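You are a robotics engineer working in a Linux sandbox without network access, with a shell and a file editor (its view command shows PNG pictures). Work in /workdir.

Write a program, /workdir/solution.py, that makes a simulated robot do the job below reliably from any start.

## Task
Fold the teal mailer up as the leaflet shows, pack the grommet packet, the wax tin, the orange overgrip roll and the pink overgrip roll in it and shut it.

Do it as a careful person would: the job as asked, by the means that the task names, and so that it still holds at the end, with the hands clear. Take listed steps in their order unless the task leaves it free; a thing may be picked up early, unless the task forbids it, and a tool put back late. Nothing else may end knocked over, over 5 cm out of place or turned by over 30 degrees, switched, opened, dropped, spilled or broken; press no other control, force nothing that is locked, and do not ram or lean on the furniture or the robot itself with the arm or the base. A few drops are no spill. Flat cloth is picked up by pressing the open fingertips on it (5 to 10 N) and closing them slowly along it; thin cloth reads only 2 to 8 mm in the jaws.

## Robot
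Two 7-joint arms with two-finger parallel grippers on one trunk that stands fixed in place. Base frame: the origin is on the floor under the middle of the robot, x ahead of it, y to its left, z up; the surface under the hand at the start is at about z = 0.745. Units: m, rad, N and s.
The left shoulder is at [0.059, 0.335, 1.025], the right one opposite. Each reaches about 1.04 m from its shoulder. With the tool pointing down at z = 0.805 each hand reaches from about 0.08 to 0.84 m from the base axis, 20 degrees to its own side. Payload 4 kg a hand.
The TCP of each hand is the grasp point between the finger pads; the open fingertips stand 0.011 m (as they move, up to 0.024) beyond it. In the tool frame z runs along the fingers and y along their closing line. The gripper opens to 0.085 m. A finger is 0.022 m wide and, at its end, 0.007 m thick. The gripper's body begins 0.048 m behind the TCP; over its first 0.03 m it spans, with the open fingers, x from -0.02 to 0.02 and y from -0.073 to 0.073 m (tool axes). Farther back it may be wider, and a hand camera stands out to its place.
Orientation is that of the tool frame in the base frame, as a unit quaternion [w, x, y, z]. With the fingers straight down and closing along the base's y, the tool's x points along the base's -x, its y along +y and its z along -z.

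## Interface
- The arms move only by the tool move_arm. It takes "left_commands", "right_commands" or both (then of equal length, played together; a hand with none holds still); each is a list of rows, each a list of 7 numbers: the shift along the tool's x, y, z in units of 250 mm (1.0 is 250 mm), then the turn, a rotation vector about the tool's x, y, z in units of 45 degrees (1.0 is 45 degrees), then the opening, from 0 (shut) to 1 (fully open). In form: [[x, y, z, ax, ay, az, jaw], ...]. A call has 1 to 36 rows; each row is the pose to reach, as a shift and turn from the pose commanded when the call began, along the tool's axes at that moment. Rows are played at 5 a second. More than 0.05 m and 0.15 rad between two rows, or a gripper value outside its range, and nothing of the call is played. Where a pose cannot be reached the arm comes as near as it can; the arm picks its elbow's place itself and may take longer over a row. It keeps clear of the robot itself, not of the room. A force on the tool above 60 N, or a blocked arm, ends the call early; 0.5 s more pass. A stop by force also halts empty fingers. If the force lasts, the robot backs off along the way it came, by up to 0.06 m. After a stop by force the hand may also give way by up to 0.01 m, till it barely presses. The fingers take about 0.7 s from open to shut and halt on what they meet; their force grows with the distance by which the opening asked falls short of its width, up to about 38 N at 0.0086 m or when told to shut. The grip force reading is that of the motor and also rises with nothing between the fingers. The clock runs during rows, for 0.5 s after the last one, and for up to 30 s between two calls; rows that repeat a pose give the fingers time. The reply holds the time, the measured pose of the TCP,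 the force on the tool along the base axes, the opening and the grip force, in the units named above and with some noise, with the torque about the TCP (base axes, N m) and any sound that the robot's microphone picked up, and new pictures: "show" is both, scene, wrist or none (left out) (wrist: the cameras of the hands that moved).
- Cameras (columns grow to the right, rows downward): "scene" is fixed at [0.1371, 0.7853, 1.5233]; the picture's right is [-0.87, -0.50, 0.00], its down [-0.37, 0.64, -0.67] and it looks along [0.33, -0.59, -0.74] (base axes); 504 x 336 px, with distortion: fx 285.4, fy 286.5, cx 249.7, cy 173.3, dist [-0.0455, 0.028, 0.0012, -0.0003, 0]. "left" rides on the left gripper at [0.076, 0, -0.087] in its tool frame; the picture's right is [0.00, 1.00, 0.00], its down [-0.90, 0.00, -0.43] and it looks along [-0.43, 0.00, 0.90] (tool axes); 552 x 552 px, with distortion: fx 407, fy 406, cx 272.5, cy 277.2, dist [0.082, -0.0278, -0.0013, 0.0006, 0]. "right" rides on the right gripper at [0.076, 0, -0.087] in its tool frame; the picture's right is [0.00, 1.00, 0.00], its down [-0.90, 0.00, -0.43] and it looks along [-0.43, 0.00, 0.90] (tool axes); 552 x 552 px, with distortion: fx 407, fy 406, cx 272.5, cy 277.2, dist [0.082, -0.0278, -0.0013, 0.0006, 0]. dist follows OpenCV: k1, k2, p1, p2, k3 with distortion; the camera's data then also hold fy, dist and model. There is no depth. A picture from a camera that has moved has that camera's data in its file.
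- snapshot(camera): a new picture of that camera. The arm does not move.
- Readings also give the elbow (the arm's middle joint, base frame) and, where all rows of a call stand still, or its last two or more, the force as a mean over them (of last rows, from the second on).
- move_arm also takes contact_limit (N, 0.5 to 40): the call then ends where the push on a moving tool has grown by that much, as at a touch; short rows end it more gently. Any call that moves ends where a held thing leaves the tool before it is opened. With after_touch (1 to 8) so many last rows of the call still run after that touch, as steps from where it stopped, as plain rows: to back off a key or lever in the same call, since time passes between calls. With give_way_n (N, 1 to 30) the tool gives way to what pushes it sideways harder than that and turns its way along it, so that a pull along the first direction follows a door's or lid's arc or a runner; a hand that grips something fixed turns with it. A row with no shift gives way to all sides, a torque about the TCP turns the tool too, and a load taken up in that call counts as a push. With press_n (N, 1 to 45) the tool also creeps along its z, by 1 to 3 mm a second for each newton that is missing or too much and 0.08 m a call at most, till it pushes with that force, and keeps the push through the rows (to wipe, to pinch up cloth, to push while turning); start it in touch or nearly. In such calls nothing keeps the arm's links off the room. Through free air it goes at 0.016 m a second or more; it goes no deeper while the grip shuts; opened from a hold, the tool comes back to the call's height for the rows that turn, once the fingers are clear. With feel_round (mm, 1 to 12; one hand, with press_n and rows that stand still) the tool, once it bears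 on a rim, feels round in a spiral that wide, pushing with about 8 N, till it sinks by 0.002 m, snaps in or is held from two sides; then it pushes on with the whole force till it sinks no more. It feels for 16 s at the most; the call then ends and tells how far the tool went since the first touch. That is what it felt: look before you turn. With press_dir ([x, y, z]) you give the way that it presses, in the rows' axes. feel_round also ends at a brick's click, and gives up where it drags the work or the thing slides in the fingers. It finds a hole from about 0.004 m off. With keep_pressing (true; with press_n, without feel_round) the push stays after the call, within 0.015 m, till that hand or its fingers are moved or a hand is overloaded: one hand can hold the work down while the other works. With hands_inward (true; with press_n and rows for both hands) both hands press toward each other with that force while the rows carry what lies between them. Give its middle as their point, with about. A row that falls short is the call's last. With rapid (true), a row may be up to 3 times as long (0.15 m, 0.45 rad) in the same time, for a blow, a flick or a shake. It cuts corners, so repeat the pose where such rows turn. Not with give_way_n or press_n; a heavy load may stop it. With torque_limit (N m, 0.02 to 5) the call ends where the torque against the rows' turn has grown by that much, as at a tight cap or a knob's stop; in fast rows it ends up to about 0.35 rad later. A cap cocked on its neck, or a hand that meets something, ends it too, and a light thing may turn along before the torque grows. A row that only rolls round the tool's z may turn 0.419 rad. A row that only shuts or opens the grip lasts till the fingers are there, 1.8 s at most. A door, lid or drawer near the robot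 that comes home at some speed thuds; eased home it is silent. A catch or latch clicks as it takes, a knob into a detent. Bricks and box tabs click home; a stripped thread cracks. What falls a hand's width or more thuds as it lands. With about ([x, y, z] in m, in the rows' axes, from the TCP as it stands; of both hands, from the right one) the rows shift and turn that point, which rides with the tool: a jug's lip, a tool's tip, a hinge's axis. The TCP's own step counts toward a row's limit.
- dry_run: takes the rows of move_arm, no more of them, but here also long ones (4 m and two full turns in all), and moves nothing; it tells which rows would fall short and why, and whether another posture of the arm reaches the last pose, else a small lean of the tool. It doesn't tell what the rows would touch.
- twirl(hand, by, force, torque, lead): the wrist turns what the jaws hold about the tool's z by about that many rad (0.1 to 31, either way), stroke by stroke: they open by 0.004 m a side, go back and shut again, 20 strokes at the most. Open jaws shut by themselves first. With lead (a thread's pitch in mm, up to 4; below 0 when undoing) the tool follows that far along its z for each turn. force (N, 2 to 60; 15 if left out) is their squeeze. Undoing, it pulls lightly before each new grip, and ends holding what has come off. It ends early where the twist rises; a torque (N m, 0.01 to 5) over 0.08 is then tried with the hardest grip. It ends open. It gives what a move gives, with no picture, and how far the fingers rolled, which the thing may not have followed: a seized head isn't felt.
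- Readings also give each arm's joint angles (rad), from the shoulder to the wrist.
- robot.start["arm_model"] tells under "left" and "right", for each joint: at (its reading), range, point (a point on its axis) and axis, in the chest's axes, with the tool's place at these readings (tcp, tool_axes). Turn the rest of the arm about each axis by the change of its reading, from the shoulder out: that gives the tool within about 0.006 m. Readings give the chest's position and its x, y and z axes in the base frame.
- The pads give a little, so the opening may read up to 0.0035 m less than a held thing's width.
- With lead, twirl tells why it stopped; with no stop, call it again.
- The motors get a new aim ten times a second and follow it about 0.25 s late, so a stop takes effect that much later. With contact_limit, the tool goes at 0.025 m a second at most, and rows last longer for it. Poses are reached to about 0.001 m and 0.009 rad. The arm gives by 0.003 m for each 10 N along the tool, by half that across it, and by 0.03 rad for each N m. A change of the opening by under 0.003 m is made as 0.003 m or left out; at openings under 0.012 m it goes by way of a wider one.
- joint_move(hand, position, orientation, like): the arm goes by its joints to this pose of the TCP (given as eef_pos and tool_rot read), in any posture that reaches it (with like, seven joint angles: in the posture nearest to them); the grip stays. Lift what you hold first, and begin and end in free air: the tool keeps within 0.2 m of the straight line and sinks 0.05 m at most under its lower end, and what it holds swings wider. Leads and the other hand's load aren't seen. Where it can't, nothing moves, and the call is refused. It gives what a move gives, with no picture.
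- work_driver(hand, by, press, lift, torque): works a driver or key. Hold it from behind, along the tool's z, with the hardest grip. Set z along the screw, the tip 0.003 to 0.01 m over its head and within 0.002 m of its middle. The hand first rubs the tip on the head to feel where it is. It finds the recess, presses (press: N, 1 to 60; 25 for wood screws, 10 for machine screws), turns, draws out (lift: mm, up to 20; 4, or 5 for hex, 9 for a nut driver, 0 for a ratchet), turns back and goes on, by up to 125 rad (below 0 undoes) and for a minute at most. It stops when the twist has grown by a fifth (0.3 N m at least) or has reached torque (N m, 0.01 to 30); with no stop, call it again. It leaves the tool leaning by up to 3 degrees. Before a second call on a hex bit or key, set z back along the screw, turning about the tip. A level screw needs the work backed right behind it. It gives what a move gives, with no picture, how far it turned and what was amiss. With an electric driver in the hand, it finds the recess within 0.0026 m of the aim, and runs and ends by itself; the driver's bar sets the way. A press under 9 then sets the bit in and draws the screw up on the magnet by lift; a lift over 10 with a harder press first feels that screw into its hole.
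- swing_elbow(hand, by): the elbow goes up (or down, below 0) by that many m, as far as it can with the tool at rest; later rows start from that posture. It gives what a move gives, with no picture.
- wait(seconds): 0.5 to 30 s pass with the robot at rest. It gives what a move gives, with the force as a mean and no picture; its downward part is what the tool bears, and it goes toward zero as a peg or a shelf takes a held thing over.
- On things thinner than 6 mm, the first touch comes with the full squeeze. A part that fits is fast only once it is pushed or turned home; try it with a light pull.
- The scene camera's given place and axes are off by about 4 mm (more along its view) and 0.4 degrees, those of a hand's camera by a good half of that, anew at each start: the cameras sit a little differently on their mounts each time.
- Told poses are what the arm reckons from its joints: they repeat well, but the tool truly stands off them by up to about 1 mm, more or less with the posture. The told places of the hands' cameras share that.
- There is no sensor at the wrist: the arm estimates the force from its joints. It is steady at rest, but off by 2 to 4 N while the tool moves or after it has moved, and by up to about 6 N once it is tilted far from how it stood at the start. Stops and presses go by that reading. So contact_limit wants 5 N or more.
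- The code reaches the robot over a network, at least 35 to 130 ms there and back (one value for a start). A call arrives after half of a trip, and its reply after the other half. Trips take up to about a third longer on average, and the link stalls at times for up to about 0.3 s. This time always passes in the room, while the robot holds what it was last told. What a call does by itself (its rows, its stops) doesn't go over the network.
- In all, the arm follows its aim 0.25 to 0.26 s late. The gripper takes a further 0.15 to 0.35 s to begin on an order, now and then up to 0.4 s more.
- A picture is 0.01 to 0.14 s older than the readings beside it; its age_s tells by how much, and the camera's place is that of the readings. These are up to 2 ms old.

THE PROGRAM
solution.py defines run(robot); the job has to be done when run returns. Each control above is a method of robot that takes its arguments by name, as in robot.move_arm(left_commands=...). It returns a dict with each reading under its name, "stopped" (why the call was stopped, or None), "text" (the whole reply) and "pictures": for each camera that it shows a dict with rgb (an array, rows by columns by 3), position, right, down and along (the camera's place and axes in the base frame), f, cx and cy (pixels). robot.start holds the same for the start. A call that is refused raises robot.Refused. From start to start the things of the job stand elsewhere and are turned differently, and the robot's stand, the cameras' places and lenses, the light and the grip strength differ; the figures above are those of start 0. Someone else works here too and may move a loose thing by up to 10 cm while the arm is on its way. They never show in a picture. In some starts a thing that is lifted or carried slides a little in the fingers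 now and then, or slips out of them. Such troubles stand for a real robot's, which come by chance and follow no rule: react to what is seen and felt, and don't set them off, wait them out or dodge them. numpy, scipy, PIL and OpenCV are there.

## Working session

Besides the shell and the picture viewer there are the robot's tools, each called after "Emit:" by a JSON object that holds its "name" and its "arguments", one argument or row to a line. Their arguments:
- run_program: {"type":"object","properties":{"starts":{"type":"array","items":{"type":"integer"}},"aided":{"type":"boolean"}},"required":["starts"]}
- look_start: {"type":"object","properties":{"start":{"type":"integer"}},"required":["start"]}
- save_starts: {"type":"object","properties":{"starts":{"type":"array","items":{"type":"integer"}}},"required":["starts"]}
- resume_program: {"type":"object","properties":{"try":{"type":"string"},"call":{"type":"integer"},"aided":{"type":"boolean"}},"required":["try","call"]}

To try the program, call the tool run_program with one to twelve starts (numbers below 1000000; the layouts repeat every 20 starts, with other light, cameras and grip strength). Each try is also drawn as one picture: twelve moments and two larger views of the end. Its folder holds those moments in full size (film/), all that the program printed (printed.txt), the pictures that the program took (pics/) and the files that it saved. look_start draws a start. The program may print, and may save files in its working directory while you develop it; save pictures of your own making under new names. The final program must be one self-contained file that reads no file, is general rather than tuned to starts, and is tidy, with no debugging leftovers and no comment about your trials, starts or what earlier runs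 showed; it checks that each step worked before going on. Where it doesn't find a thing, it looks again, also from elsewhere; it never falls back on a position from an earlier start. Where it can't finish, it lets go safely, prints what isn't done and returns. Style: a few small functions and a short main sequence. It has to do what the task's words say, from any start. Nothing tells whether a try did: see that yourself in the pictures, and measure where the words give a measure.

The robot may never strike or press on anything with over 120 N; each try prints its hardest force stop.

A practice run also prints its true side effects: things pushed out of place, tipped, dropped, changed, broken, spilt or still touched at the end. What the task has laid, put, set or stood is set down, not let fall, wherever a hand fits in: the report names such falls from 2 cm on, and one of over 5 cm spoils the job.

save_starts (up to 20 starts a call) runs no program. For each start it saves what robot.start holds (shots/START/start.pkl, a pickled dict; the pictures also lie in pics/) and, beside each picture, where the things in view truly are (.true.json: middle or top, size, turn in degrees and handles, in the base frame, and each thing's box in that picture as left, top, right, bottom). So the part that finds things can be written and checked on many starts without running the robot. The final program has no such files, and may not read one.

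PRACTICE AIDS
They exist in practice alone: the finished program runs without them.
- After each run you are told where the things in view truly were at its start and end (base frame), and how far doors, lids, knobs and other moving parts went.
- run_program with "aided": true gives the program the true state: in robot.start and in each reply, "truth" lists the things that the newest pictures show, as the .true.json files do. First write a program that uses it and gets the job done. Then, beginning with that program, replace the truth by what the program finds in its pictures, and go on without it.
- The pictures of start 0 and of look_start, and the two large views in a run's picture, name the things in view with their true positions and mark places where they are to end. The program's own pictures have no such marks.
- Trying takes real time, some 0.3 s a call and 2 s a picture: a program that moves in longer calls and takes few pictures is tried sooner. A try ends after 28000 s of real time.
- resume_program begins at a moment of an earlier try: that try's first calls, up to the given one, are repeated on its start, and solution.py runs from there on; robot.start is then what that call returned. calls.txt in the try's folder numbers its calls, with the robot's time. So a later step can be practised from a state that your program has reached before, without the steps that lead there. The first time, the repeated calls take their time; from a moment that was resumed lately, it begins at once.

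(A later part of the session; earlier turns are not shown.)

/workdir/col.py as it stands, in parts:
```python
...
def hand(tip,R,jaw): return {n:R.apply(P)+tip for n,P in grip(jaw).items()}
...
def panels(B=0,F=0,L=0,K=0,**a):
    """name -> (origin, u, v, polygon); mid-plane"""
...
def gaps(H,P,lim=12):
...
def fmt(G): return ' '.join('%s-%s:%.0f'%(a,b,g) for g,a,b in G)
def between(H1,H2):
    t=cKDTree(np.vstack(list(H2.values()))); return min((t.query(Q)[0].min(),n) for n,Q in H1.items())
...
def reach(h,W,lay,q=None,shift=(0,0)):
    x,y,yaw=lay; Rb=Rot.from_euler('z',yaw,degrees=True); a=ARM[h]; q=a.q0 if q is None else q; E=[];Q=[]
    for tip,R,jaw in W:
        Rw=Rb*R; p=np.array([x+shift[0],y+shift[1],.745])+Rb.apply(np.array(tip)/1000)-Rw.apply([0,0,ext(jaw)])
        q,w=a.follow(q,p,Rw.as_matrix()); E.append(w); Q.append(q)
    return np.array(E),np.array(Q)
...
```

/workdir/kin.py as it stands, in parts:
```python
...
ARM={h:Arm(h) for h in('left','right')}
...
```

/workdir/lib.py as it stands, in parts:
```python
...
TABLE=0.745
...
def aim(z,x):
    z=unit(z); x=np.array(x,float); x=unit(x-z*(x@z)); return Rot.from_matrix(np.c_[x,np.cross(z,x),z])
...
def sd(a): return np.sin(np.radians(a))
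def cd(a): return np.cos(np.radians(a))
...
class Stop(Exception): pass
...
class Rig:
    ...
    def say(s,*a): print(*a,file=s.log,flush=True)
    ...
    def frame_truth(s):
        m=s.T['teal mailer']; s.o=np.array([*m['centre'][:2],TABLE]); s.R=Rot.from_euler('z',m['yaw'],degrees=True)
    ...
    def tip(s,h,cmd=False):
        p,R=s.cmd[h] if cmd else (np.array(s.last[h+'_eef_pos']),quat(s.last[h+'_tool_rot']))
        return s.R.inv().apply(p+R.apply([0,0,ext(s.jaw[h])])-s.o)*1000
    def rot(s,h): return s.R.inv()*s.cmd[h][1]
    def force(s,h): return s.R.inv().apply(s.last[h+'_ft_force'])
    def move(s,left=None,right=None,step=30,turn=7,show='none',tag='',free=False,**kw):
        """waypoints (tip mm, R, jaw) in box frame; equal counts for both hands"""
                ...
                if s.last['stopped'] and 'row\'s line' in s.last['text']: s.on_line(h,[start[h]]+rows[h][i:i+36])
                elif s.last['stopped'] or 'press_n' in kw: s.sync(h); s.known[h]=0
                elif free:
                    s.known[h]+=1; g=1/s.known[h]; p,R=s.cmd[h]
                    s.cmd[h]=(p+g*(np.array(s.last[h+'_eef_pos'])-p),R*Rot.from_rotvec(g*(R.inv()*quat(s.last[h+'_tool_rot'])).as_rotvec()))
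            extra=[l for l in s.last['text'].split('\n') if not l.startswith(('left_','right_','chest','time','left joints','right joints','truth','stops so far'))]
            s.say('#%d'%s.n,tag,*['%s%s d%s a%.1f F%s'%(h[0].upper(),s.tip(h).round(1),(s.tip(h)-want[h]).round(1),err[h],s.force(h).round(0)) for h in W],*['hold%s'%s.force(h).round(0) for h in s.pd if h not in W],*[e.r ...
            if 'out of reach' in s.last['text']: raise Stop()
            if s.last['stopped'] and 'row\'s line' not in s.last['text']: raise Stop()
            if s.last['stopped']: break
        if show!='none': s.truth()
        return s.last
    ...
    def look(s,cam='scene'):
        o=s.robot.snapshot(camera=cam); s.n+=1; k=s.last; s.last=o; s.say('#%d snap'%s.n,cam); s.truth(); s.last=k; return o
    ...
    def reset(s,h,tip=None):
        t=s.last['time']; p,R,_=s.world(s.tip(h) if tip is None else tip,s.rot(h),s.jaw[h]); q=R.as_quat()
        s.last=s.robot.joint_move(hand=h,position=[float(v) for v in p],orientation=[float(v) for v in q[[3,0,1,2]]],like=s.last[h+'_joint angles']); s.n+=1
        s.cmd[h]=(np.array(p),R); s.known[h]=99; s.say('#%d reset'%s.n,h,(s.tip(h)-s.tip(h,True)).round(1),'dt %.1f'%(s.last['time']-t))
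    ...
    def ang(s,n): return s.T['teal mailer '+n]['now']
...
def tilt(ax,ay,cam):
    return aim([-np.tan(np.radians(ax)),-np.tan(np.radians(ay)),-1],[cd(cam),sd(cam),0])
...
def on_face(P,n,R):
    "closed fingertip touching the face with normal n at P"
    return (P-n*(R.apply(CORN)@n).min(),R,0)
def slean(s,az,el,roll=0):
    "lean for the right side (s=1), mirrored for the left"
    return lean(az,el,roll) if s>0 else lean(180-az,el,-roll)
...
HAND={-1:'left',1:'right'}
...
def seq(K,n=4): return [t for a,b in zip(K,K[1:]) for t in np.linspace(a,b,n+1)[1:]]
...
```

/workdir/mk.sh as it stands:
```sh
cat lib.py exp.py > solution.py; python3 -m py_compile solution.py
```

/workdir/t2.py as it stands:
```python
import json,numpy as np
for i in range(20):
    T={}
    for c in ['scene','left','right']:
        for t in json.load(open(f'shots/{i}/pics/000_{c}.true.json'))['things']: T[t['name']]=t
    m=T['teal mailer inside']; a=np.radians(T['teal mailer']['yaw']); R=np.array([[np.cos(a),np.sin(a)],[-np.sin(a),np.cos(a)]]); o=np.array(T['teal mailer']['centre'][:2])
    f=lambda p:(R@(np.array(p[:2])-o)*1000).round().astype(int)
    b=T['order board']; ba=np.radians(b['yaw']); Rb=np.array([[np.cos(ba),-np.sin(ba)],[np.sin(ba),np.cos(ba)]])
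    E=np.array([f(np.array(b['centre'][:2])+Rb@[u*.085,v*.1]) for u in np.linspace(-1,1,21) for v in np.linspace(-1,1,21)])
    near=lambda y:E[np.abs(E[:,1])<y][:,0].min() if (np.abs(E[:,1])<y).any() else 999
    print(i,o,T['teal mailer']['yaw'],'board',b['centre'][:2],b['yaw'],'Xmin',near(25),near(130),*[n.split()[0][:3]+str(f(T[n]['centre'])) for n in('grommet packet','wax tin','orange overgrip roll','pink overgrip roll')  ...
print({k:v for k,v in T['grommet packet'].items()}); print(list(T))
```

```bash
cd /workdir && python3 - <<'E'
s=open('t2.py').read()
s=s.replace("    b=T['order board'];","    if 'order board' not in T:\n        c=np.mean([T[n]['centre'] for n in('grommet packet','wax tin','orange overgrip roll','pink overgrip roll') if n in T],0); T['order board']={'centre':list(c.round(3)),'yaw':T['grommet packet']['yaw']-4}\n    b=T['order board'];")
open('t2.py','w').write(s)
E
python3 t2.py | tail -16
```

```text
6 [0.414 0.23 ] -68.0 board [np.float64(0.405), np.float64(-0.172)] -62.0 Xmin 999 274 gro[ 322 -114] wax[ 405 -104] ora[ 332 -213] pin[ 416 -204] -58.0
7 [0.459 0.258] -84.0 board [0.426, -0.082] 83.0 Xmin 259 234 gro[ 364 -125] wax[ 283 -105] ora[387 -28] pin[305  -8] 87.0
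8 [0.361 0.313] -85.0 board [0.362, -0.17] -138.0 Xmin 366 350 gro[495  22] wax[545 -46] ora[415 -38] pin[ 466 -106] -134.0
9 [0.361 0.22 ] -90.0 board [0.361, -0.233] -162.0 Xmin 342 332 gro[485  55] wax[512 -24] ora[390  24] pin[417 -56] -158.0
10 [0.416 0.162] -86.0 board [0.425, -0.29] -117.0 Xmin 353 327 gro[440  40] wax[512  -3] ora[389 -46] pin[461 -88] -113.0
11 [0.457 0.202] -92.0 board [0.485, -0.185] -3.0 Xmin 285 284 gro[337   1] wax[338  84] ora[437  -1] pin[438  83] 1.0
12 [0.365 0.259] -80.0 board [0.472, -0.09] 96.0 Xmin 273 271 gro[401  -6] wax[317  -1] ora[407  94] pin[323  99] 100.0
13 [0.365 0.25 ] -101.0 board [0.47, -0.153] 4.0 Xmin 999 286 gro[340 127] wax[318 209] ora[437 152] pin[415 233] 8.0
14 [0.359 0.202] -91.0 board [0.324, -0.154] -103.0 Xmin 271 253 gro[326  27] wax[407   9] ora[304 -72] pin[387 -89] -99.0
15 [0.361 0.266] -93.0 board [0.451, -0.127] 94.0 Xmin 313 301 gro[435  68] wax[352  59] ora[424 167] pin[340 158] 98.0
16 [0.357 0.196] -90.0 board [0.352, -0.175] -7.0 Xmin 269 261 gro[319 -41] wax[329  43] ora[418 -52] pin[428  31] -3.0
17 [0.366 0.119] -108.0 board [0.477, -0.273] -158.0 Xmin 999 295 gro[348 290] wax[402 225] ora[271 226] pin[325 161] -154.0
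18 [0.457 0.237] -79.0 board [0.585, -0.136] 177.0 Xmin 273 273 gro[447  83] wax[426   2] ora[350 108] pin[329  27] -179.0
19 [0.457 0.238] -96.0 board [0.455, -0.164] 9.0 Xmin 301 281 gro[365 -13] wax[343  68] ora[461  13] pin[440  94] 13.0
{'name': 'grommet packet', 'centre': [0.406, -0.124, 0.765], 'size': [0.04, 0.06, 0.022], 'yaw': 13.0, 'tilt': 0, 'foot_top_z': [0.754, 0.776], 'box': [324, 133, 395, 193]}
['teal mailer', 'grommet packet', 'teal mailer inside', 'wax tin', 'orange overgrip roll', 'pink overgrip roll', 'teal mailer back wall', 'order board', 'teal mailer front wall', 'teal mailer left outer wall', 'teal mailer left back ear', 'teal mailer right outer wall', 'teal mailer left wall top', 'teal mailer right back ear', 'teal mailer left front ear', 'teal mailer lid']
```

```bash
cd /workdir && python3 - <<'E'
s=open('lib.py').read()
s=s.replace("""            if s.last['stopped'] and 'row\\'s line' not in s.last['text']: raise Stop()""","""            if s.last['stopped'] and 'row\\'s line' not in s.last['text'] and 'held thing' not in s.last['text']: raise Stop()""")
s+='''
def lid_pt(X,L,v,u=0):
    return np.array([X,69-v*sd(L)-u*cd(L),64.5+v*cd(L)-u*sd(L)])
def wing_grip(s,L,W,v=87,u=35,out=0):
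    d=np.array([0,-sd(L),cd(L)]); n=np.array([0,-cd(L),-sd(L)]); w=np.array([s,0,0])*cd(W)+n*sd(W)
    return lid_pt(s*(92.4+out),L,v)+u*w,aim(-d,-w)
def tuck_grip(L,K,X=62,u=38):
    t=np.array([0,-sd(L+K),cd(L+K)])
    return lid_pt(X,L,129.5)+u*t,aim([-1,0,0],-t)
def tuck_push(L,K,u=30,gap=0,X=0):
    t=np.array([0,-sd(L+K),cd(L+K)]); n=np.array([0,cd(L+K),sd(L+K)])
    return on_face(lid_pt(X,L,129.5)+u*t+(1.5+gap)*n,n,tilt(12,-np.interp(L+K,[90,180],[5,25]),-90))
def carry(r,x,y,yaw):
    V=tilt(0,0,-90); p=np.array([-100,0,35.])
    r.move(left=[(r.tip('left')*[1,1,0]+[0,0,max(110,r.tip('left')[2])],r.rot('left'),0),(p+[0,0,70],V,.4),(p,V,.4)],free=True); r.move(left=[(p,V,0)])
    r.o=np.array([x,y,TABLE]); r.R=Rot.from_euler('z',yaw,degrees=True)
    r.move(left=[(r.tip('left',True)+[0,0,3],r.rot('left'),0),(p+[0,0,3],V,0),(p,V,0)],step=20,turn=4,show='scene'); r.move(left=[(p,V,.4)]); r.move(left=[(p+[0,0,80],V,.4)])
def wings(r,Lmax=50):
    both=lambda f:{HAND[s]:f(s) for s in(-1,1)}
    r.move(**both(lambda s:[(np.array([s*150,20,270]),tilt(0,0,-90),.4),(*wing_grip(s,0,0,v=200),.4),(*wing_grip(s,0,0,v=135),.4)]),free=True,step=40,turn=8)
    r.move(**both(lambda s:[(*wing_grip(s,0,0),.4)]),step=20,show='scene')
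    r.move(**both(lambda s:[(*wing_grip(s,0,0),0)]))
    r.move(**both(lambda s:[(*wing_grip(s,0,W),0) for W in range(5,96,5)]),show='scene')
    r.move(**both(lambda s:[(*wing_grip(s,L,95),0) for L in range(3,28,3)]),show='scene')
    r.move(**both(lambda s:[(*wing_grip(s,L,92),0) for L in range(30,Lmax+1,4)]),show='scene')
    r.move(**both(lambda s:[(*wing_grip(s,Lmax-5,90),0),(*wing_grip(s,Lmax-5,90),.17)]),show='scene')
    r.move(**both(lambda s:[(*wing_grip(s,Lmax-5,90,v=122),.17),(wing_grip(s,Lmax-5,90,v=122,out=80)[0]+[0,0,20],wing_grip(s,Lmax-20,90)[1],.17)]),step=15,show='scene')
def tuck(r,L=45):
    r.move(right=[(np.array([200,-40,230]),slean(1,0,60),.7),(*tuck_grip(L,0,X=130),.7)],free=True,step=40,turn=8,show='scene')
    r.move(right=[(*tuck_grip(L,0),.7)],step=20); r.move(right=[(*tuck_grip(L,0),0)],show='scene')
    r.move(right=[(*tuck_grip(L+K/15,K),0) for K in range(5,91,5)],show='scene')
    r.move(right=[(*tuck_grip(L+3,K),0) for K in range(85,47,-6)]+[(*tuck_grip(L+3,48),.2)],show='scene')
    r.move(right=[(*tuck_grip(L+3,48,X=120),.2)],step=15,show='scene')
def shut(r,L=46,K=46):
    R=tilt(-15,12,90); p=tuck_push(L,K,gap=12)
    r.move(left=[(np.array([-120,110,200]),R,0),(np.array([-10,100,130]),R,0),(np.array([0,88,40]),R,0),(np.array([0,82,35]),R,0)],free=True)
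    r.move(right=[(np.array([150,-60,240]),slean(1,0,50),0),(p[0]+[20,0,50],p[1],0),p],free=True,step=40,turn=8,show='scene')
    P=[(L,K),(L+3,70),(L+6,92),(57,106),(68,106),(75,104)]
    for a,b in zip(P,P[1:]): r.move(right=[tuck_push(*t) for t in seq([a,b])],step=6,show='scene')
    p=tuck_push(75,95,gap=15); V=tilt(12,-8,-90)
    r.move(right=[p,(p[0]+[0,0,55],V,0),(lid_pt(0,70,108)+[0,0,12],V,0)],step=15,show='scene')
    r.move(right=[(lid_pt(0,L,108)+[0,0,3],V,0) for L in range(75,91,3)],show='scene')
    r.move(right=[(lid_pt(0,90,108)+[0,0,-6],V,0)],step=3,show='scene')
    r.move(right=[(lid_pt(30,90,108)+[0,0,80],V,0)],left=[(np.array([-20,110,140]),R,0)],show='both')
'''
open('lib.py','w').write(s)
E
cat > t1.py <<'E'
from col import *
from lib import *
G=dict(B=88,F=88,be=90,fe=90,O=90,T=90,I=90)
for x in(.48,.50,.52):
  for s in(-1,1):
    W=[(np.array([s*150,20,270]),tilt(0,0,-90),.4),(*wing_grip(s,0,0,v=200),.4)]+[(*wing_grip(s,0,w),0) for w in(0,45,95)]+[(*wing_grip(s,L,92),0) for L in(20,35,45,50)]+[(*wing_grip(s,45,90,v=122),.17),(wing_grip(s,45,90,v=122,out=80)[0]+[0,0,20],wing_grip(s,30,90)[1],.17)]
    if s>0: W+=[(np.array([200,-40,230]),slean(1,0,60),.7),(*tuck_grip(45,0,X=130),.7)]+[(*tuck_grip(48,K),0) for K in(0,45,90,45)]+[(np.array([150,-60,240]),slean(1,0,50),0),tuck_push(46,46),tuck_push(57,106),tuck_push(75,104)]
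    else: W+=[(np.array([-120,110,200]),tilt(-15,12,90),0),(np.array([0,82,35]),tilt(-15,12,90),0)]
    E,Q=reach(HAND[s],W,(x,.18,-90)); a=ARM[HAND[s]]; m=np.minimum(Q-a.lim[:,0],a.lim[:,1]-Q); print(x,s,(E*1000).round(),m.min(0).round(2),m.argmin(0))
for L,w in((0,0),(0,45),(0,95),(50,92)): print(L,w,fmt(gaps(hand(*wing_grip(1,L,w),.04),panels(L=L+2,W=w,**G))),between(hand(*wing_grip(1,L,w),.04),hand(*wing_grip(-1,L,w),.04)))
for K in(0,90): print(K,fmt(gaps(hand(*tuck_grip(48,K),.04),panels(L=50,K=K,W=90,**G))))
H=hand(np.array([0,82,35]),tilt(-15,12,90),0)
for L,K in((46,46),(57,106),(75,104)): P=panels(L=L+2,K=K,W=90,**G); print(fmt(gaps(hand(*tuck_push(L,K)),P)),'|',fmt(gaps(H,P)),between(H,hand(*tuck_push(L,K))))
print(between(H,hand(lid_pt(0,90,108),tilt(12,-8,-90),0)))
E
python3 t1.py
```

```text
0.48 -1 [ 0.  0.  0.  0.  0.  0.  0. 50. 81. 61.  0.  0.  0.] [1.87 0.84 1.34 0.   0.74 0.26 0.21] [10 12 10  7 11 11  0]
0.48 1 [0. 0. 0. 0. 0. 0. 0. 0. 0. 0. 0. 0. 0. 0. 0. 0. 0. 0. 0. 0. 0.] [1.24 0.57 1.95 0.48 1.47 0.37 0.5 ] [ 8 15 13 12 14  1 15]
0.5 -1 [ 0.  0.  0.  0.  0.  0.  0. 32. 62. 45.  0.  0.  0.] [1.92 0.83 1.36 0.   0.77 0.22 0.22] [10 12 10  7 11 11  0]
0.5 1 [0. 0. 0. 0. 0. 0. 0. 0. 0. 0. 0. 0. 0. 0. 0. 0. 0. 0. 0. 0. 0.] [1.29 0.42 1.83 0.47 1.66 0.3  0.8 ] [ 8 15 14  1 13  1  0]
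0.52 -1 [ 0.  0.  0.  0.  0.  0.  0. 13. 43. 28.  0.  0.  0.] [1.96 0.81 1.38 0.   0.81 0.17 0.23] [10 12 10  7 11 11  0]
0.52 1 [0. 0. 0. 0. 0. 0. 0. 0. 0. 0. 0. 0. 0. 0. 0. 0. 0. 0. 0. 0. 0.] [1.35 0.38 1.78 0.28 1.83 0.2  0.76] [ 8 15 15  1 13  1  0]
0 0 pad-rW:-8 back-rW:6 cam-K:9 link-rW:9 (np.float64(56.80000000000001), 'cam')
0 45 pad-rW:-8 back-rW:6 link-rW:9 cam-K:11 (np.float64(56.106565824048374), 'wrist')
0 95 pad-rW:-8 back-rW:7 link-rW:9 link2-K:10 (np.float64(47.550382217276024), 'link')
50 92 pad-rW:-8 back-rW:7 link-rW:9 (np.float64(52.2585544722878), 'link')
0 pad-K:-8 back-K:6
90 pad-K:-8 back-rW:2 back-K:7 pad-rW:8 link-rW:8
pad-K:0 back-K:5 | pad-B:2 back-B:4 pad-L:7 back-L:8 link-L:9 link-B:10 (np.float64(93.54739968369918), 'box')
pad-K:0 back-K:4 | pad-B:2 back-B:4 pad-L:7 back-L:8 link-L:9 link-B:10 (np.float64(104.30538730122522), 'box')
pad-K:0 pad-F:3 back-K:3 back-F:8 pad-L:11 back-L:11 | pad-B:2 back-B:4 pad-L:8 back-L:8 link-L:9 link-B:10 (np.float64(119.44723051067734), 'box')
(np.float64(58.96723882814345), 'box')
```

```bash
cd /workdir && python3 - <<'E'
s=open('t1.py').read()
s=s[:s.index('for L,w in')].replace('for x in(.48,.50,.52):','for x in((.52,.18,-75),(.53,.18,-78),(.54,.18,-80),(.55,.16,-90),(.52,.18,-70)):').replace('(x,.18,-90)','x')
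open('t1.py','w').write(s)
E
python3 t1.py
```

```text
(0.52, 0.18, -75) -1 [ 0.  0.  0.  0.  0.  0.  0.  1. 18.  6.  0.  0.  0.] [1.88 0.81 1.23 0.   0.88 0.02 0.41] [ 6 12 10  7 11  8  0]
(0.52, 0.18, -75) 1 [ 0. 26.  0.  0.  0.  0.  0.  0.  0.  0.  0.  0.  0.  0.  0.  0.  0.  0.
  0.  0.  0.] [2.42 0.26 1.08 0.   0.95 0.08 0.43] [ 1 15  1  1  8  1  0]
(0.53, 0.18, -78) -1 [ 0.  0.  0.  0.  0.  0.  0.  0. 18.  6.  0.  0.  0.] [2.   0.81 1.25 0.   0.88 0.02 0.38] [ 6 12 10  7 11  8  0]
(0.53, 0.18, -78) 1 [ 0. 26.  0.  0.  0.  0.  0.  0.  0.  0.  0.  0.  0.  0.  0.  0.  0.  0.
  0.  0.  0.] [2.43 0.24 1.1  0.   0.99 0.09 0.47] [ 1 15  1  1  8  1  0]
(0.54, 0.18, -80) -1 [ 0.  0.  0.  0.  0.  0.  0.  0. 13.  3.  0.  0.  0.] [2.11 0.8  1.27 0.   0.89 0.04 0.36] [ 6 12 10  7 11  8  0]
(0.54, 0.18, -80) 1 [ 0. 29.  0.  0.  0.  0.  0.  0.  0.  0.  0.  0.  0.  0.  0.  0.  0.  0.
  0.  0.  0.] [2.44 0.22 1.11 0.   0.99 0.09 0.49] [ 1 15  1  1  8  1  0]
(0.55, 0.16, -90) -1 [0. 0. 0. 0. 0. 0. 0. 0. 6. 0. 0. 0. 0.] [2.12 0.78 1.29 0.   0.95 0.09 0.27] [10 12 10  8 11 11  0]
(0.55, 0.16, -90) 1 [0. 4. 0. 0. 0. 0. 0. 0. 0. 0. 0. 0. 0. 0. 0. 0. 0. 0. 0. 0. 0.] [1.4  0.46 1.84 0.04 1.87 0.08 0.69] [ 8 15 15  1 13  1  0]
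(0.52, 0.18, -70) -1 [0. 0. 0. 0. 0. 0. 0. 1. 2. 0. 0. 0. 0.] [1.59 0.89 1.52 0.   0.7  0.41 0.46] [ 7 12 10  7 11 11  0]
(0.52, 0.18, -70) 1 [ 0. 37.  0.  0.  0.  0.  0.  0.  0.  0.  0.  0.  0.  0.  0.  0.  0.  0.
  0.  0.  0.] [2.39 0.3  0.03 0.   0.03 0.05 0.3 ] [ 1 15  1  1  1  3  0]
```

```bash
cd /workdir && python3 - <<'E'
s=open('t1.py').read()
s=s.replace('((.52,.18,-75),(.53,.18,-78),(.54,.18,-80),(.55,.16,-90),(.52,.18,-70))','((.53,.16,-90),(.54,.16,-90),(.53,.16,-85),(.54,.17,-85))').replace('(np.array([s*150,20,270]),tilt(0,0,-90),.4),(*wing_grip(s,0,0,v=200),.4)','(np.array([s*190,0,220]),tilt(0,0,-90),.4),(*wing_grip(s,0,0,v=140),.4)').replace('(20,35,45,50)','(20,35,42,46)').replace('(s,45,90,v=122','(s,40,90,v=120')
open('t1.py','w').write(s)
s=open('lib.py').read()
s=s.replace("(np.array([s*150,20,270]),tilt(0,0,-90),.4),(*wing_grip(s,0,0,v=200),.4),(*wing_grip(s,0,0,v=135),.4)","(np.array([s*170,-20,215]),tilt(0,0,-90),.4),(np.array([s*150,20,215]),wing_grip(s,0,0)[1],.4),(*wing_grip(s,0,0,v=140),.4)").replace('Lmax=50','Lmax=46').replace('v=122','v=120')
s+='''
def pack(r,name,X,Y,w,az):
    t=r.T[name]; c=r.R.inv().apply(np.array(t['centre'])-r.o)*1000; c[2]=9+5
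    R=tilt(0,0,az); jaw=(w+22)/85; V=tilt(0,-5,-90)
    r.move(right=[(r.tip('right')*[1,1,0]+[0,0,130],r.rot('right'),jaw),(c+[0,0,110],R,jaw),(c,R,jaw)],free=True,step=40,turn=8)
    g=(w-5)/85; r.move(right=[(c,R,g)]); r.say('   w %.1f'%(r.last['right_grip_width']*1000),r.last['right_grip_force'])
    V=tilt(0,0,-90); p=np.array([X,Y,8.5])
    r.move(right=[(c+[0,0,90],R,g),(p+[0,0,90],V,g),(p+[0,0,10],V,g),(p,V,g)],step=30,turn=8); r.say('   w %.1f'%(r.last['right_grip_width']*1000),r.force('right').round())
    r.move(right=[(p,V,(w+7)/85)]); r.move(right=[(p+[0,0,110],V,(w+7)/85)],show='scene')
'''
open('lib.py','w').write(s)
E
python3 t1.py; cat > exp.py <<'E'
def main(robot):
    r=Rig(robot); r.frame_truth(); V=tilt(0,0,-90); p=np.array([100,0,29.]); h='right'; s=1
    r.move(right=[(r.tip(h),V,.5)]*3+[([100,0,85],V,.5)],left=[(r.tip('left')+[-5*k,0,25*k],r.rot('left'),0) for k in(1,2,3,4)],show='scene'); r.reset('left'); r.reset('right')
    r.move(**{h:[([s*97,0,85],V,0)]*2+[([s*97,0,74],V,0)]})
    r.move(**{h:[([s*97,0,52],V,0)]},step=3,show='scene'); r.move(right=[([97,0,110],V,0),([250,-50,150],V,0)],show='scene'); r.frame_truth()
    carry(r,.535,.165,-87); r.move(left=[([-200,-20,190],V,0)],show='both'); r.look('right'); r.frame_truth()
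    r.T['wax tin']={'centre':[.529,-.139,.764]}; r.T['orange overgrip roll']={'centre':[.441,-.235,.767]}; r.T['pink overgrip roll']={'centre':[.525,-.239,.767]}; r.T['grommet packet']={'centre':[.446,-.135,.765]}
    pack(r,'grommet packet',-28,-24,40,-2); pack(r,'wax tin',28,-28,49,-90); pack(r,'orange overgrip roll',-28,32,44,-90); pack(r,'pink overgrip roll',28,24,44,-90)
    r.look('right'); r.look()
E
sh mk.sh; tail -1 runs/036_start11/calls.txt
```

```text
(0.53, 0.16, -90) -1 [0. 0. 0. 0. 0. 0. 0. 0. 3. 0. 0. 0. 0.] [2.06 0.8  1.37 0.   0.84 0.16 0.25] [10 12 10  8 11 11  0]
(0.53, 0.16, -90) 1 [0. 0. 0. 0. 0. 0. 0. 0. 0. 0. 0. 0. 0. 0. 0. 0. 0. 0. 0. 0. 0.] [1.46 0.42 1.82 0.6  1.85 0.45 0.76] [ 8 15 15  1 13  1  0]
(0.54, 0.16, -90) -1 [0. 0. 0. 0. 0. 0. 0. 0. 0. 0. 0. 0. 0.] [2.18 1.16 2.2  0.   2.35 0.21 0.25] [ 7 12  0  8  9 11  0]
(0.54, 0.16, -90) 1 [0. 0. 0. 0. 0. 0. 0. 0. 0. 0. 0. 0. 0. 0. 0. 0. 0. 0. 0. 0. 0.] [1.49 0.42 1.8  0.52 1.92 0.41 0.75] [ 8 15 15  1 13  1  0]
(0.53, 0.16, -85) -1 [0. 0. 0. 0. 0. 0. 0. 0. 1. 0. 0. 0. 0.] [1.94 0.84 1.62 0.   0.71 0.26 0.3 ] [ 7 12 10  8 11 11  0]
(0.53, 0.16, -85) 1 [0. 0. 0. 0. 0. 0. 0. 0. 0. 0. 0. 0. 0. 0. 0. 0. 0. 0. 0. 0. 0.] [1.47 0.44 1.8  0.48 1.88 0.39 0.67] [ 8 15 15  1 20  1  0]
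(0.54, 0.17, -85) -1 [0. 0. 0. 0. 0. 0. 0. 0. 0. 0. 0. 0. 0.] [2.03 0.85 1.72 0.   0.62 0.26 0.29] [ 7 12 12  8 11 11  0]
(0.54, 0.17, -85) 1 [0. 0. 0. 0. 0. 0. 0. 0. 0. 0. 0. 0. 0. 0. 0. 0. 0. 0. 0. 0. 0.] [1.52 0.42 1.77 0.32 1.88 0.31 0.66] [ 8 15 15  1 20  1  0]
153 351.0 s move_arm
```

```bash
cd /workdir && sed -i "s/R=tilt(0,0,az); jaw=(w+22)\/85; V=tilt(0,-5,-90)/V=tilt(0,-10,-90); R=Rot.from_euler('z',az+90,degrees=True)*V; jaw=(w+22)\/85/; s/V=tilt(0,0,-90); p=np.array(\[X,Y,8.5\])/p=np.array([X,Y,8.5])/" lib.py && sed -i "s/-24,40,-2)/-24,40,178)/; s/carry(r,.535,.165,-87)/carry(r,.54,.165,-87)/" exp.py && sh mk.sh
```

```text
(no output)
```

Emit:
{"name": "resume_program", "arguments": {
  "try": "036_start11",
  "call": 153,
  "aided": true
}}

```text
start 11: the program ran to its end; ended at 420 s after 35 calls; force stops 0; side effects: none; picture: runs/037_start11/film.png
truly, at the start (base frame, m): teal mailer middle [0.457, 0.202, 0.746], turned -92.0 degrees; grommet packet middle [0.446, -0.135, 0.765], turned 1.0 degrees; teal mailer inside top [0.461, 0.201, 0.748], turned -92.0 degrees; wax tin middle [0.529, -0.139, 0.764], turned -3.0 degrees; orange overgrip roll middle [0.441, -0.235, 0.767], turned -3.0 degrees; pink overgrip roll middle [0.525, -0.239, 0.767], turned 17.0 degrees; order board middle [0.485, -0.185, 0.749], turned -3.0 degrees; teal mailer back wall middle [0.555, 0.197, 0.746], turned to -0.0 degrees (shut 90.0, open 0.0); teal mailer left outer wall middle [0.462, 0.336, 0.746], turned to 0.0 degrees (shut 90.0, open 0.0); teal mailer left back ear middle [0.559, 0.327, 0.746], turned to 0.0 degrees (shut 90.0, open 0.0); teal mailer front wall middle [0.359, 0.206, 0.746], turned to 0.0 degrees (shut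 90.0, open 0.0); teal mailer left wall top middle [0.464, 0.371, 0.746], turned to 0.0 degrees (shut 90.0, open 0.0); teal mailer lid middle [0.651, 0.193, 0.746], turned to 0.0 degrees (shut 90.0, open 0.0); teal mailer left front ear middle [0.365, 0.335, 0.746], turned to -0.0 degrees (shut 90.0, open 0.0); teal mailer right outer wall middle [0.451, 0.067, 0.746], turned to 0.0 degrees (shut 90.0, open 0.0); teal mailer right back ear middle [0.548, 0.068, 0.746], turned to 0.0 degrees (shut 90.0, open 0.0)
truly, at the end (base frame, m): teal mailer middle [0.593, 0.285, 0.746], turned -96.0 degrees; grommet packet middle [0.569, 0.32, 0.759], turned 86.0 degrees; teal mailer inside top [0.597, 0.284, 0.748], turned -96.0 degrees; wax tin middle [0.56, 0.255, 0.758], turned -7.0 degrees; pink overgrip roll middle [0.563, 0.141, 0.758], turned 21.0 degrees; teal mailer right wall top middle [0.584, 0.185, 0.809], turned to 92.7 degrees (shut 90.0, open 0.0); teal mailer right lid wing middle [0.65, 0.163, 0.876], turned to -0.2 degrees (shut 90.0, open 0.0); teal mailer right outer wall middle [0.583, 0.182, 0.778], turned to 89.6 degrees (shut 90.0, open 0.0); teal mailer right front ear middle [0.547, 0.189, 0.777], turned to 89.6 degrees (shut 90.0, open 0.0); teal mailer right inner wall middle [0.584, 0.189, 0.778], turned to 86.7 degrees (shut 90.0, open 0.0); teal mailer lid middle [0.661, 0.278, 0.874], turned to -0.2 degrees (shut 90.0, open 0.0); teal mailer tuck flap middle [0.662, 0.278, 0.967], turned to 0.1 degrees (shut 90.0, open 0.0); teal mailer left wall top middle [0.603, 0.384, 0.809], turned to 91.6 degrees (shut 90.0, open 0.0); teal mailer left lid wing middle [0.67, 0.393, 0.876], turned to 4.3 degrees (shut 90.0, open 0.0); teal mailer front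 wall middle [0.527, 0.291, 0.778], turned to 89.3 degrees (shut 90.0, open 0.0); teal mailer left front ear middle [0.566, 0.388, 0.777], turned to 89.6 degrees (shut 90.0, open 0.0)
truly, parts that move: teal mailer back wall turns from 90 (shut) to 0 (open) degrees: -0 at the start, -0 to 89.9 on the way, 89.4 at the end; teal mailer left outer wall turns from 90 (shut) to 0 (open) degrees: 0 at the start, 0 to 90.4 on the way, 89.6 at the end; teal mailer left back ear turns from 90 (shut) to 0 (open) degrees: 0 at the start, 0 to 0 on the way, 0 at the end; teal mailer front wall turns from 90 (shut) to 0 (open) degrees: 0 at the start, 0 to 91.1 on the way, 89.3 at the end; teal mailer left wall top turns from 90 (shut) to 0 (open) degrees: 0 at the start, 0 to 94.1 on the way, 91.6 at the end; teal mailer lid turns from 90 (shut) to 0 (open) degrees: 0 at the start, -0.6 to 0 on the way, -0.2 at the end; teal mailer left front ear turns from 90 (shut) to 0 (open) degrees: -0 at the start, -0 to 90 on the way, 89.6 at the end; teal mailer right outer wall turns from 90 (shut) to 0 (open) degrees: 0 at the start, 0 to 90.5 on the way, 89.6 at the end
```

```bash
cd /workdir; X='l[A-Za-z]*\|r[bf]e' ./lg 50 | grep -e '(' -e reach -e stop -e heard -e ' w '
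```

```text
  ([0.462, 0.203, -93.0, 0) B=87.5 F=87.9 rI=109.4 rO=90.0 rT=70.7
#1 L[-50 -4.4 107.1] d[0.6 -0.1 -0.9] F[0 -2 -2] R[100.1 -0.6 85] d[0.1 -0.6 -0] a0.5 F[0 -0 -0]   ([0.462, 0.203, -93.0, 0) rI=100.5 rO=89.6 rT=78.7
#5 R[95.3 0.5 65.7] d[-1.7 0.5 13.7] F[4 -3 21] heard: click, click   ([0.462, 0.203, -93.0, 0) rI=85.7 rO=90.4 rT=94.1
#6 R[249.9 -50.9 150] d[-0.1 -0.9 -0] F[-0 -1 0]   ([0.462, 0.203, -93.0, 0) B=89.0 F=89.0 rT=93.9
#9 L[-99.6 -0 34.7] d[0.4 -0 -0.3] F[-0 0 -1]   ([0.539, 0.165, -87.0, 0) B=89.0 F=89.1 rI=85.5 rT=93.9
#12 L[-200 -20 190.4] d[0 0 0.4] F[1 -0 -0]   ([0.54, 0.165, -87.0, 0) rI=85.5 rO=89.6 rT=93.9
#13 snap right  ([0.54, 0.165, -87.0, 0) rI=85.5 rO=89.6 rT=93.9
#15 R[294.8 -109.2 14.1] d[0.1 0.4 0.1] F[-0 0 1]   w 39.0 22.2
#16 R[-27.8 -23.5 14] d[0.2 0.5 5.5] F[2 -3 8]   w 39.0 [2 -3 8]
#18 R[-28.4 -24.3 119] d[-0.4 -0.3 0.5] F[-1 -1 0]   ([0.54, 0.165, -87.0, 0) B=89.1 F=89.1 rT=93.8
#20 R[302.5 -26.7 14.7] d[-0.5 0.2 0.7] F[-0 -2 2]   w 48.3 20.3
#21 R[28 -28.2 8.8] d[0 -0.2 0.3] F[-1 -1 -0]   w 48.3 [-1 -1 -0]
#23 R[28.3 -27.3 118.8] d[0.3 0.7 0.3] F[1 -1 1]   ([0.54, 0.165, -87.0, 0) B=89.1 F=89.1 rI=85.5 rO=89.6 rT=93.8
#25 R[394.6 -119.7 14.4] d[0.4 0.1 0.4] F[0 -1 4]   w 40.6 15.1
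#26 R[232.4 -61.3 101.3] d[260.4 -93.3 92.8] F[-0 -0 -1] heard: thud stopped in row 9 (right hand): the held thing left the tool; the commanded pose is now the measured one   w 38.4 [-0 -0 -1]
#28 R[-28.6 31 118.3] d[-0.6 -1 -0.2] F[-0 -0 1]   ([0.591, 0.279, -95.0, 0) B=89.4 F=89.3 rI=86.5 rO=89.6 rT=92.8
#30 R[402.9 -36 13.8] d[0.2 0.1 -0.2] F[-0 -1 1]   w 40.6 9.0
#31 R[23.9 24.4 24.6] d[-4.1 0.4 16.1] a2.2 F[6 -9 21]   w 40.6 [6 -9 21]
#33 R[27.8 22.5 119] d[-0.2 -1.5 0.5] F[0 -1 0]   ([0.593, 0.285, -96.0, 0) F=89.3 rI=86.7 rO=89.6 rT=92.7
#34 snap right  ([0.593, 0.285, -96.0, 0) F=89.3 rI=86.7 rO=89.6 rT=92.7
#35 snap scene  ([0.593, 0.285, -96.0, 0) F=89.3 rI=86.7 rO=89.6 rT=92.7
```

```bash
cd /workdir
cat > exp.py <<'E'
def main(robot):
    r=Rig(robot); r.frame_truth(); r.reset('left'); r.reset('right')
    r.move(right=[([60,-40,170],r.rot('right'),.4),([170,-40,200],r.rot('right'),.4)])
    wings(r); r.move(left=[([-200,0,190],tilt(-15,0,90),0)]); r.look(); r.frame_truth(); L=r.ang('lid')-2
    if L<24: raise Stop()
    tuck(r,max(L,42)); r.frame_truth(); shut(r,r.ang('lid')-2,r.ang('tuck flap')); r.look()
E
sh mk.sh
```

```text
(no output)
```

Emit:
{"name": "resume_program", "arguments": {
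  "try": "037_start11",
  "call": 176,
  "aided": true
}}

```text
start 11: the program ran to its end; ended at 427 s after 13 calls; force stops 0; side effects: none; picture: runs/038_start11/film.png
truly, at the start (base frame, m): teal mailer middle [0.457, 0.202, 0.746], turned -92.0 degrees; grommet packet middle [0.446, -0.135, 0.765], turned 1.0 degrees; teal mailer inside top [0.461, 0.201, 0.748], turned -92.0 degrees; wax tin middle [0.529, -0.139, 0.764], turned -3.0 degrees; orange overgrip roll middle [0.441, -0.235, 0.767], turned -3.0 degrees; pink overgrip roll middle [0.525, -0.239, 0.767], turned 17.0 degrees; order board middle [0.485, -0.185, 0.749], turned -3.0 degrees; teal mailer back wall middle [0.555, 0.197, 0.746], turned to -0.0 degrees (shut 90.0, open 0.0); teal mailer left outer wall middle [0.462, 0.336, 0.746], turned to 0.0 degrees (shut 90.0, open 0.0); teal mailer left back ear middle [0.559, 0.327, 0.746], turned to 0.0 degrees (shut 90.0, open 0.0); teal mailer front wall middle [0.359, 0.206, 0.746], turned to 0.0 degrees (shut 90.0, open 0.0); teal mailer left wall top middle [0.464, 0.371, 0.746], turned to 0.0 degrees (shut 90.0, open 0.0); teal mailer lid middle [0.651, 0.193, 0.746], turned to 0.0 degrees (shut 90.0, open 0.0); teal mailer left front ear middle [0.365, 0.335, 0.746], turned to -0.0 degrees (shut 90.0, open 0.0); teal mailer right outer wall middle [0.451, 0.067, 0.746], turned to 0.0 degrees (shut 90.0, open 0.0); teal mailer right back ear middle [0.548, 0.068, 0.746], turned to 0.0 degrees (shut 90.0, open 0.0)
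truly, at the end (base frame, m): teal mailer middle [0.507, 0.163, 0.746], turned -88.0 degrees; grommet packet middle [0.472, 0.196, 0.759], turned 90.0 degrees; teal mailer inside top [0.511, 0.163, 0.748], turned -88.0 degrees; wax tin middle [0.468, 0.133, 0.758], turned -4.0 degrees; teal mailer right lid wing middle [0.544, 0.055, 0.869], turned to 41.5 degrees (shut 90.0, open 0.0); teal mailer right wall top middle [0.512, 0.063, 0.809], turned to 93.6 degrees (shut 90.0, open 0.0); teal mailer left lid wing middle [0.535, 0.274, 0.869], turned to 42.3 degrees (shut 90.0, open 0.0); teal mailer right outer wall middle [0.512, 0.06, 0.778], turned to 89.6 degrees (shut 90.0, open 0.0); teal mailer right inner wall middle [0.511, 0.067, 0.778], turned to 85.7 degrees (shut 90.0, open 0.0); teal mailer tuck flap middle [0.53, 0.164, 0.961], turned to 0.1 degrees (shut 90.0, open 0.0); teal mailer left wall top middle [0.503, 0.263, 0.809], turned to 91.4 degrees (shut 90.0, open 0.0); teal mailer lid middle [0.555, 0.165, 0.872], turned to 14.8 degrees (shut 90.0, open 0.0); teal mailer left inner wall middle [0.503, 0.259, 0.778], turned to 87.9 degrees (shut 90.0, open 0.0); teal mailer front wall middle [0.44, 0.16, 0.778], turned to 89.4 degrees (shut 90.0, open 0.0); teal mailer back wall middle [0.573, 0.166, 0.778], turned to 90.8 degrees (shut 90.0, open 0.0); order board middle [0.485, -0.185, 0.749], turned -3.0 degrees
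truly, parts that move: teal mailer back wall turns from 90 (shut) to 0 (open) degrees: -0 at the start, -0 to 91.2 on the way, 90.8 at the end; teal mailer left outer wall turns from 90 (shut) to 0 (open) degrees: 0 at the start, 0 to 89.6 on the way, 89.6 at the end; teal mailer left back ear turns from 90 (shut) to 0 (open) degrees: 0 at the start, 0 to 0 on the way, 0 at the end; teal mailer front wall turns from 90 (shut) to 0 (open) degrees: 0 at the start, 0 to 89.4 on the way, 89.4 at the end; teal mailer left wall top turns from 90 (shut) to 0 (open) degrees: 0 at the start, 0 to 91.6 on the way, 91.4 at the end; teal mailer lid turns from 90 (shut) to 0 (open) degrees: 0 at the start, -0.5 to 44.1 on the way, 14.8 at the end; teal mailer left front ear turns from 90 (shut) to 0 (open) degrees: -0 at the start, -0 to -0 on the way, -0 at the end; teal mailer right outer wall turns from 90 (shut) to 0 (open) degrees: 0 at the start, 0 to 90.4 on the way, 89.6 at the end
STOP
```

```bash
cd /workdir; X='[lr][OTI]\|[lr][bf]e' ./lg 50 | grep -e '(' -e reach -e stop -e heard -e ' w '
```

```text
  ([0.54, 0.165, -87.0, 0) B=89.1 F=89.1 lW=4.4
#5 L[-127.5 68.1 151] d[-0.1 -0.9 -0.5] F[0 -2 0] R[127.8 69.2 152.2] d[0.4 0.2 0.7] a0.1 F[-1 -1 1]   ([0.54, 0.165, -87.0, 0) B=89.1 lW=4.4
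#7 L[-89.8 34 152.3] d[-0.5 -0.1 0.8] F[-1 -1 -2] R[88.1 34.1 151.1] d[-1.3 -0 -0.4] a0.2 F[-1 -1 -0]   ([0.543, 0.167, -88.0, 0) B=89.6 lW=95.5 rW=94.2
#8 L[-89.2 -1.9 126.9] d[0.1 -0.3 0.8] F[2 2 1] R[89.2 -1.7 126.6] d[-0.2 -0.1 0.4] a0.4 F[-2 -1 1]   ([0.544, 0.166, -88.0, 0) L=25.1 lW=95.4 rW=93.6
#9 L[-91 -18.3 100.6] d[0.2 -0.4 0.8] F[2 4 1] R[91 -17.7 100.6] d[-0.2 0.1 0.8] a0.4 F[-3 -1 3]   ([0.544, 0.165, -88.0, 0) B=91.2 F=89.4 L=44.1 lW=92.1 rW=91.0
#10 L[-92.4 -14.5 107.6] d[-0 -0 0.4] F[-1 2 -0] R[92.3 -14.3 107.3] d[-0.1 0.2 0.1] a0.4 F[-0 -0 -0]   ([0.543, 0.166, -88.0, 0) B=91.2 F=89.4 rW=82.6
#11 L[-172.2 -35.9 151.9] d[0.2 0.3 -0.2] F[-0 1 1] R[172.1 -36.4 152.4] d[-0.3 -0.3 0.3] a0.1 F[-2 -0 -0]   ([0.507, 0.163, -88.0, 0) B=90.8 F=89.4 L=14.8 lW=42.3
#13 snap scene  ([0.507, 0.163, -88.0, 0) B=90.8 F=89.4 L=14.8 lW=42.3
```

```bash
cd /workdir && ls runs/038_start11/pics | grep png; python3 -c "
import glob
from PIL import Image
F=sorted(glob.glob('runs/038_start11/pics/*scene.png'))[-7:-1]
im=Image.new('RGB',(1260,680))
for i,f in enumerate(F): im.paste(Image.open(f).crop((130,50,340,220)).resize((420,340),Image.LANCZOS),(i%3*420,i//3*340))
im.save('v/a.png')"
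```

```text
225_scene.png
230_scene.png
232_scene.png
233_scene.png
234_scene.png
235_scene.png
236_scene.png
238_scene.png
```

View /workdir/v/a.png

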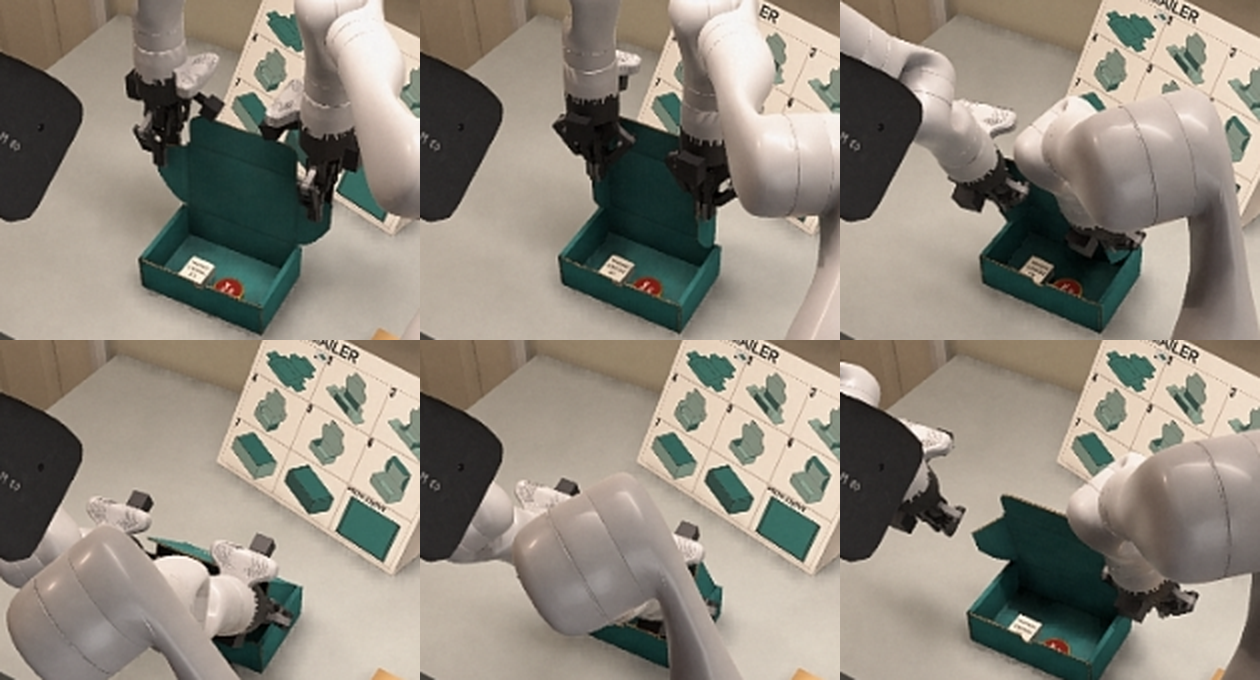

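```bash
cd /workdir
python3 - <<'E'
s=open('lib.py').read()
a=s.index('def wings'); b=s.index('def shut')
s=s[:a]+'''def leave_wing(r,s,L):
    h=HAND[s]; r.move(**{h:[(*wing_grip(s,L,89),0),(*wing_grip(s,L,89),.17)]},show='scene')
    r.move(**{h:[(*wing_grip(s,L,89,v=120),.17),(wing_grip(s,L,89,v=120,out=80)[0]+[0,0,20],wing_grip(s,L-15,89)[1],.17)]},step=15,show='scene')
def wings(r,Lmax=42):
    both=lambda f:{HAND[s]:f(s) for s in(-1,1)}
    r.move(**both(lambda s:[(np.array([s*170,-20,215]),tilt(0,0,-90),.4),(np.array([s*150,20,215]),wing_grip(s,0,0)[1],.4),(*wing_grip(s,0,0,v=140),.4)]),free=True,step=40,turn=8)
    r.move(**both(lambda s:[(*wing_grip(s,0,0),.4)]),step=20)
    r.move(**both(lambda s:[(*wing_grip(s,0,0),0)]))
    r.move(**both(lambda s:[(*wing_grip(s,0,W),0) for W in range(5,96,5)]),show='scene')
    r.move(**both(lambda s:[(*wing_grip(s,L,np.interp(L,[27,40],[95,91])),0) for L in range(3,Lmax+1,3)]),show='scene')
def tuck(r,L=42):
    leave_wing(r,1,L)
    r.move(right=[(np.array([200,-60,190]),slean(1,0,50),.5),(*tuck_grip(L,0,X=130),.5)],free=True,step=40,turn=8,show='scene')
    r.move(right=[(*tuck_grip(L,0),.5)],step=20); r.move(right=[(*tuck_grip(L,0),0)],show='scene')
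    leave_wing(r,-1,L)
    r.move(right=[(*tuck_grip(L+K/9,K),0) for K in range(5,91,5)],show='scene')
    r.move(right=[(*tuck_grip(*t),0) for t in seq([(52,90),(55,45),(76,35)],8)],show='scene')
    r.move(right=[(*tuck_grip(*t),0) for t in seq([(76,35),(44,44)],8)]+[(*tuck_grip(44,44),.2)],show='scene')
    r.move(right=[(*tuck_grip(44,44,X=120),.2)],step=15,show='scene')
'''+s[b:]
open('lib.py','w').write(s)
E
cat > exp.py <<'E'
def main(robot):
    r=Rig(robot); r.frame_truth(); r.reset('left'); r.reset('right')
    r.move(right=[([60,-40,170],r.rot('right'),.4),([170,-40,200],r.rot('right'),.4)])
    wings(r); tuck(r); r.frame_truth()
    if r.ang('lid')<28: raise Stop()
    shut(r,r.ang('lid')-1,r.ang('tuck flap')); r.look()
E
sh mk.sh
```

```text
(no output)
```

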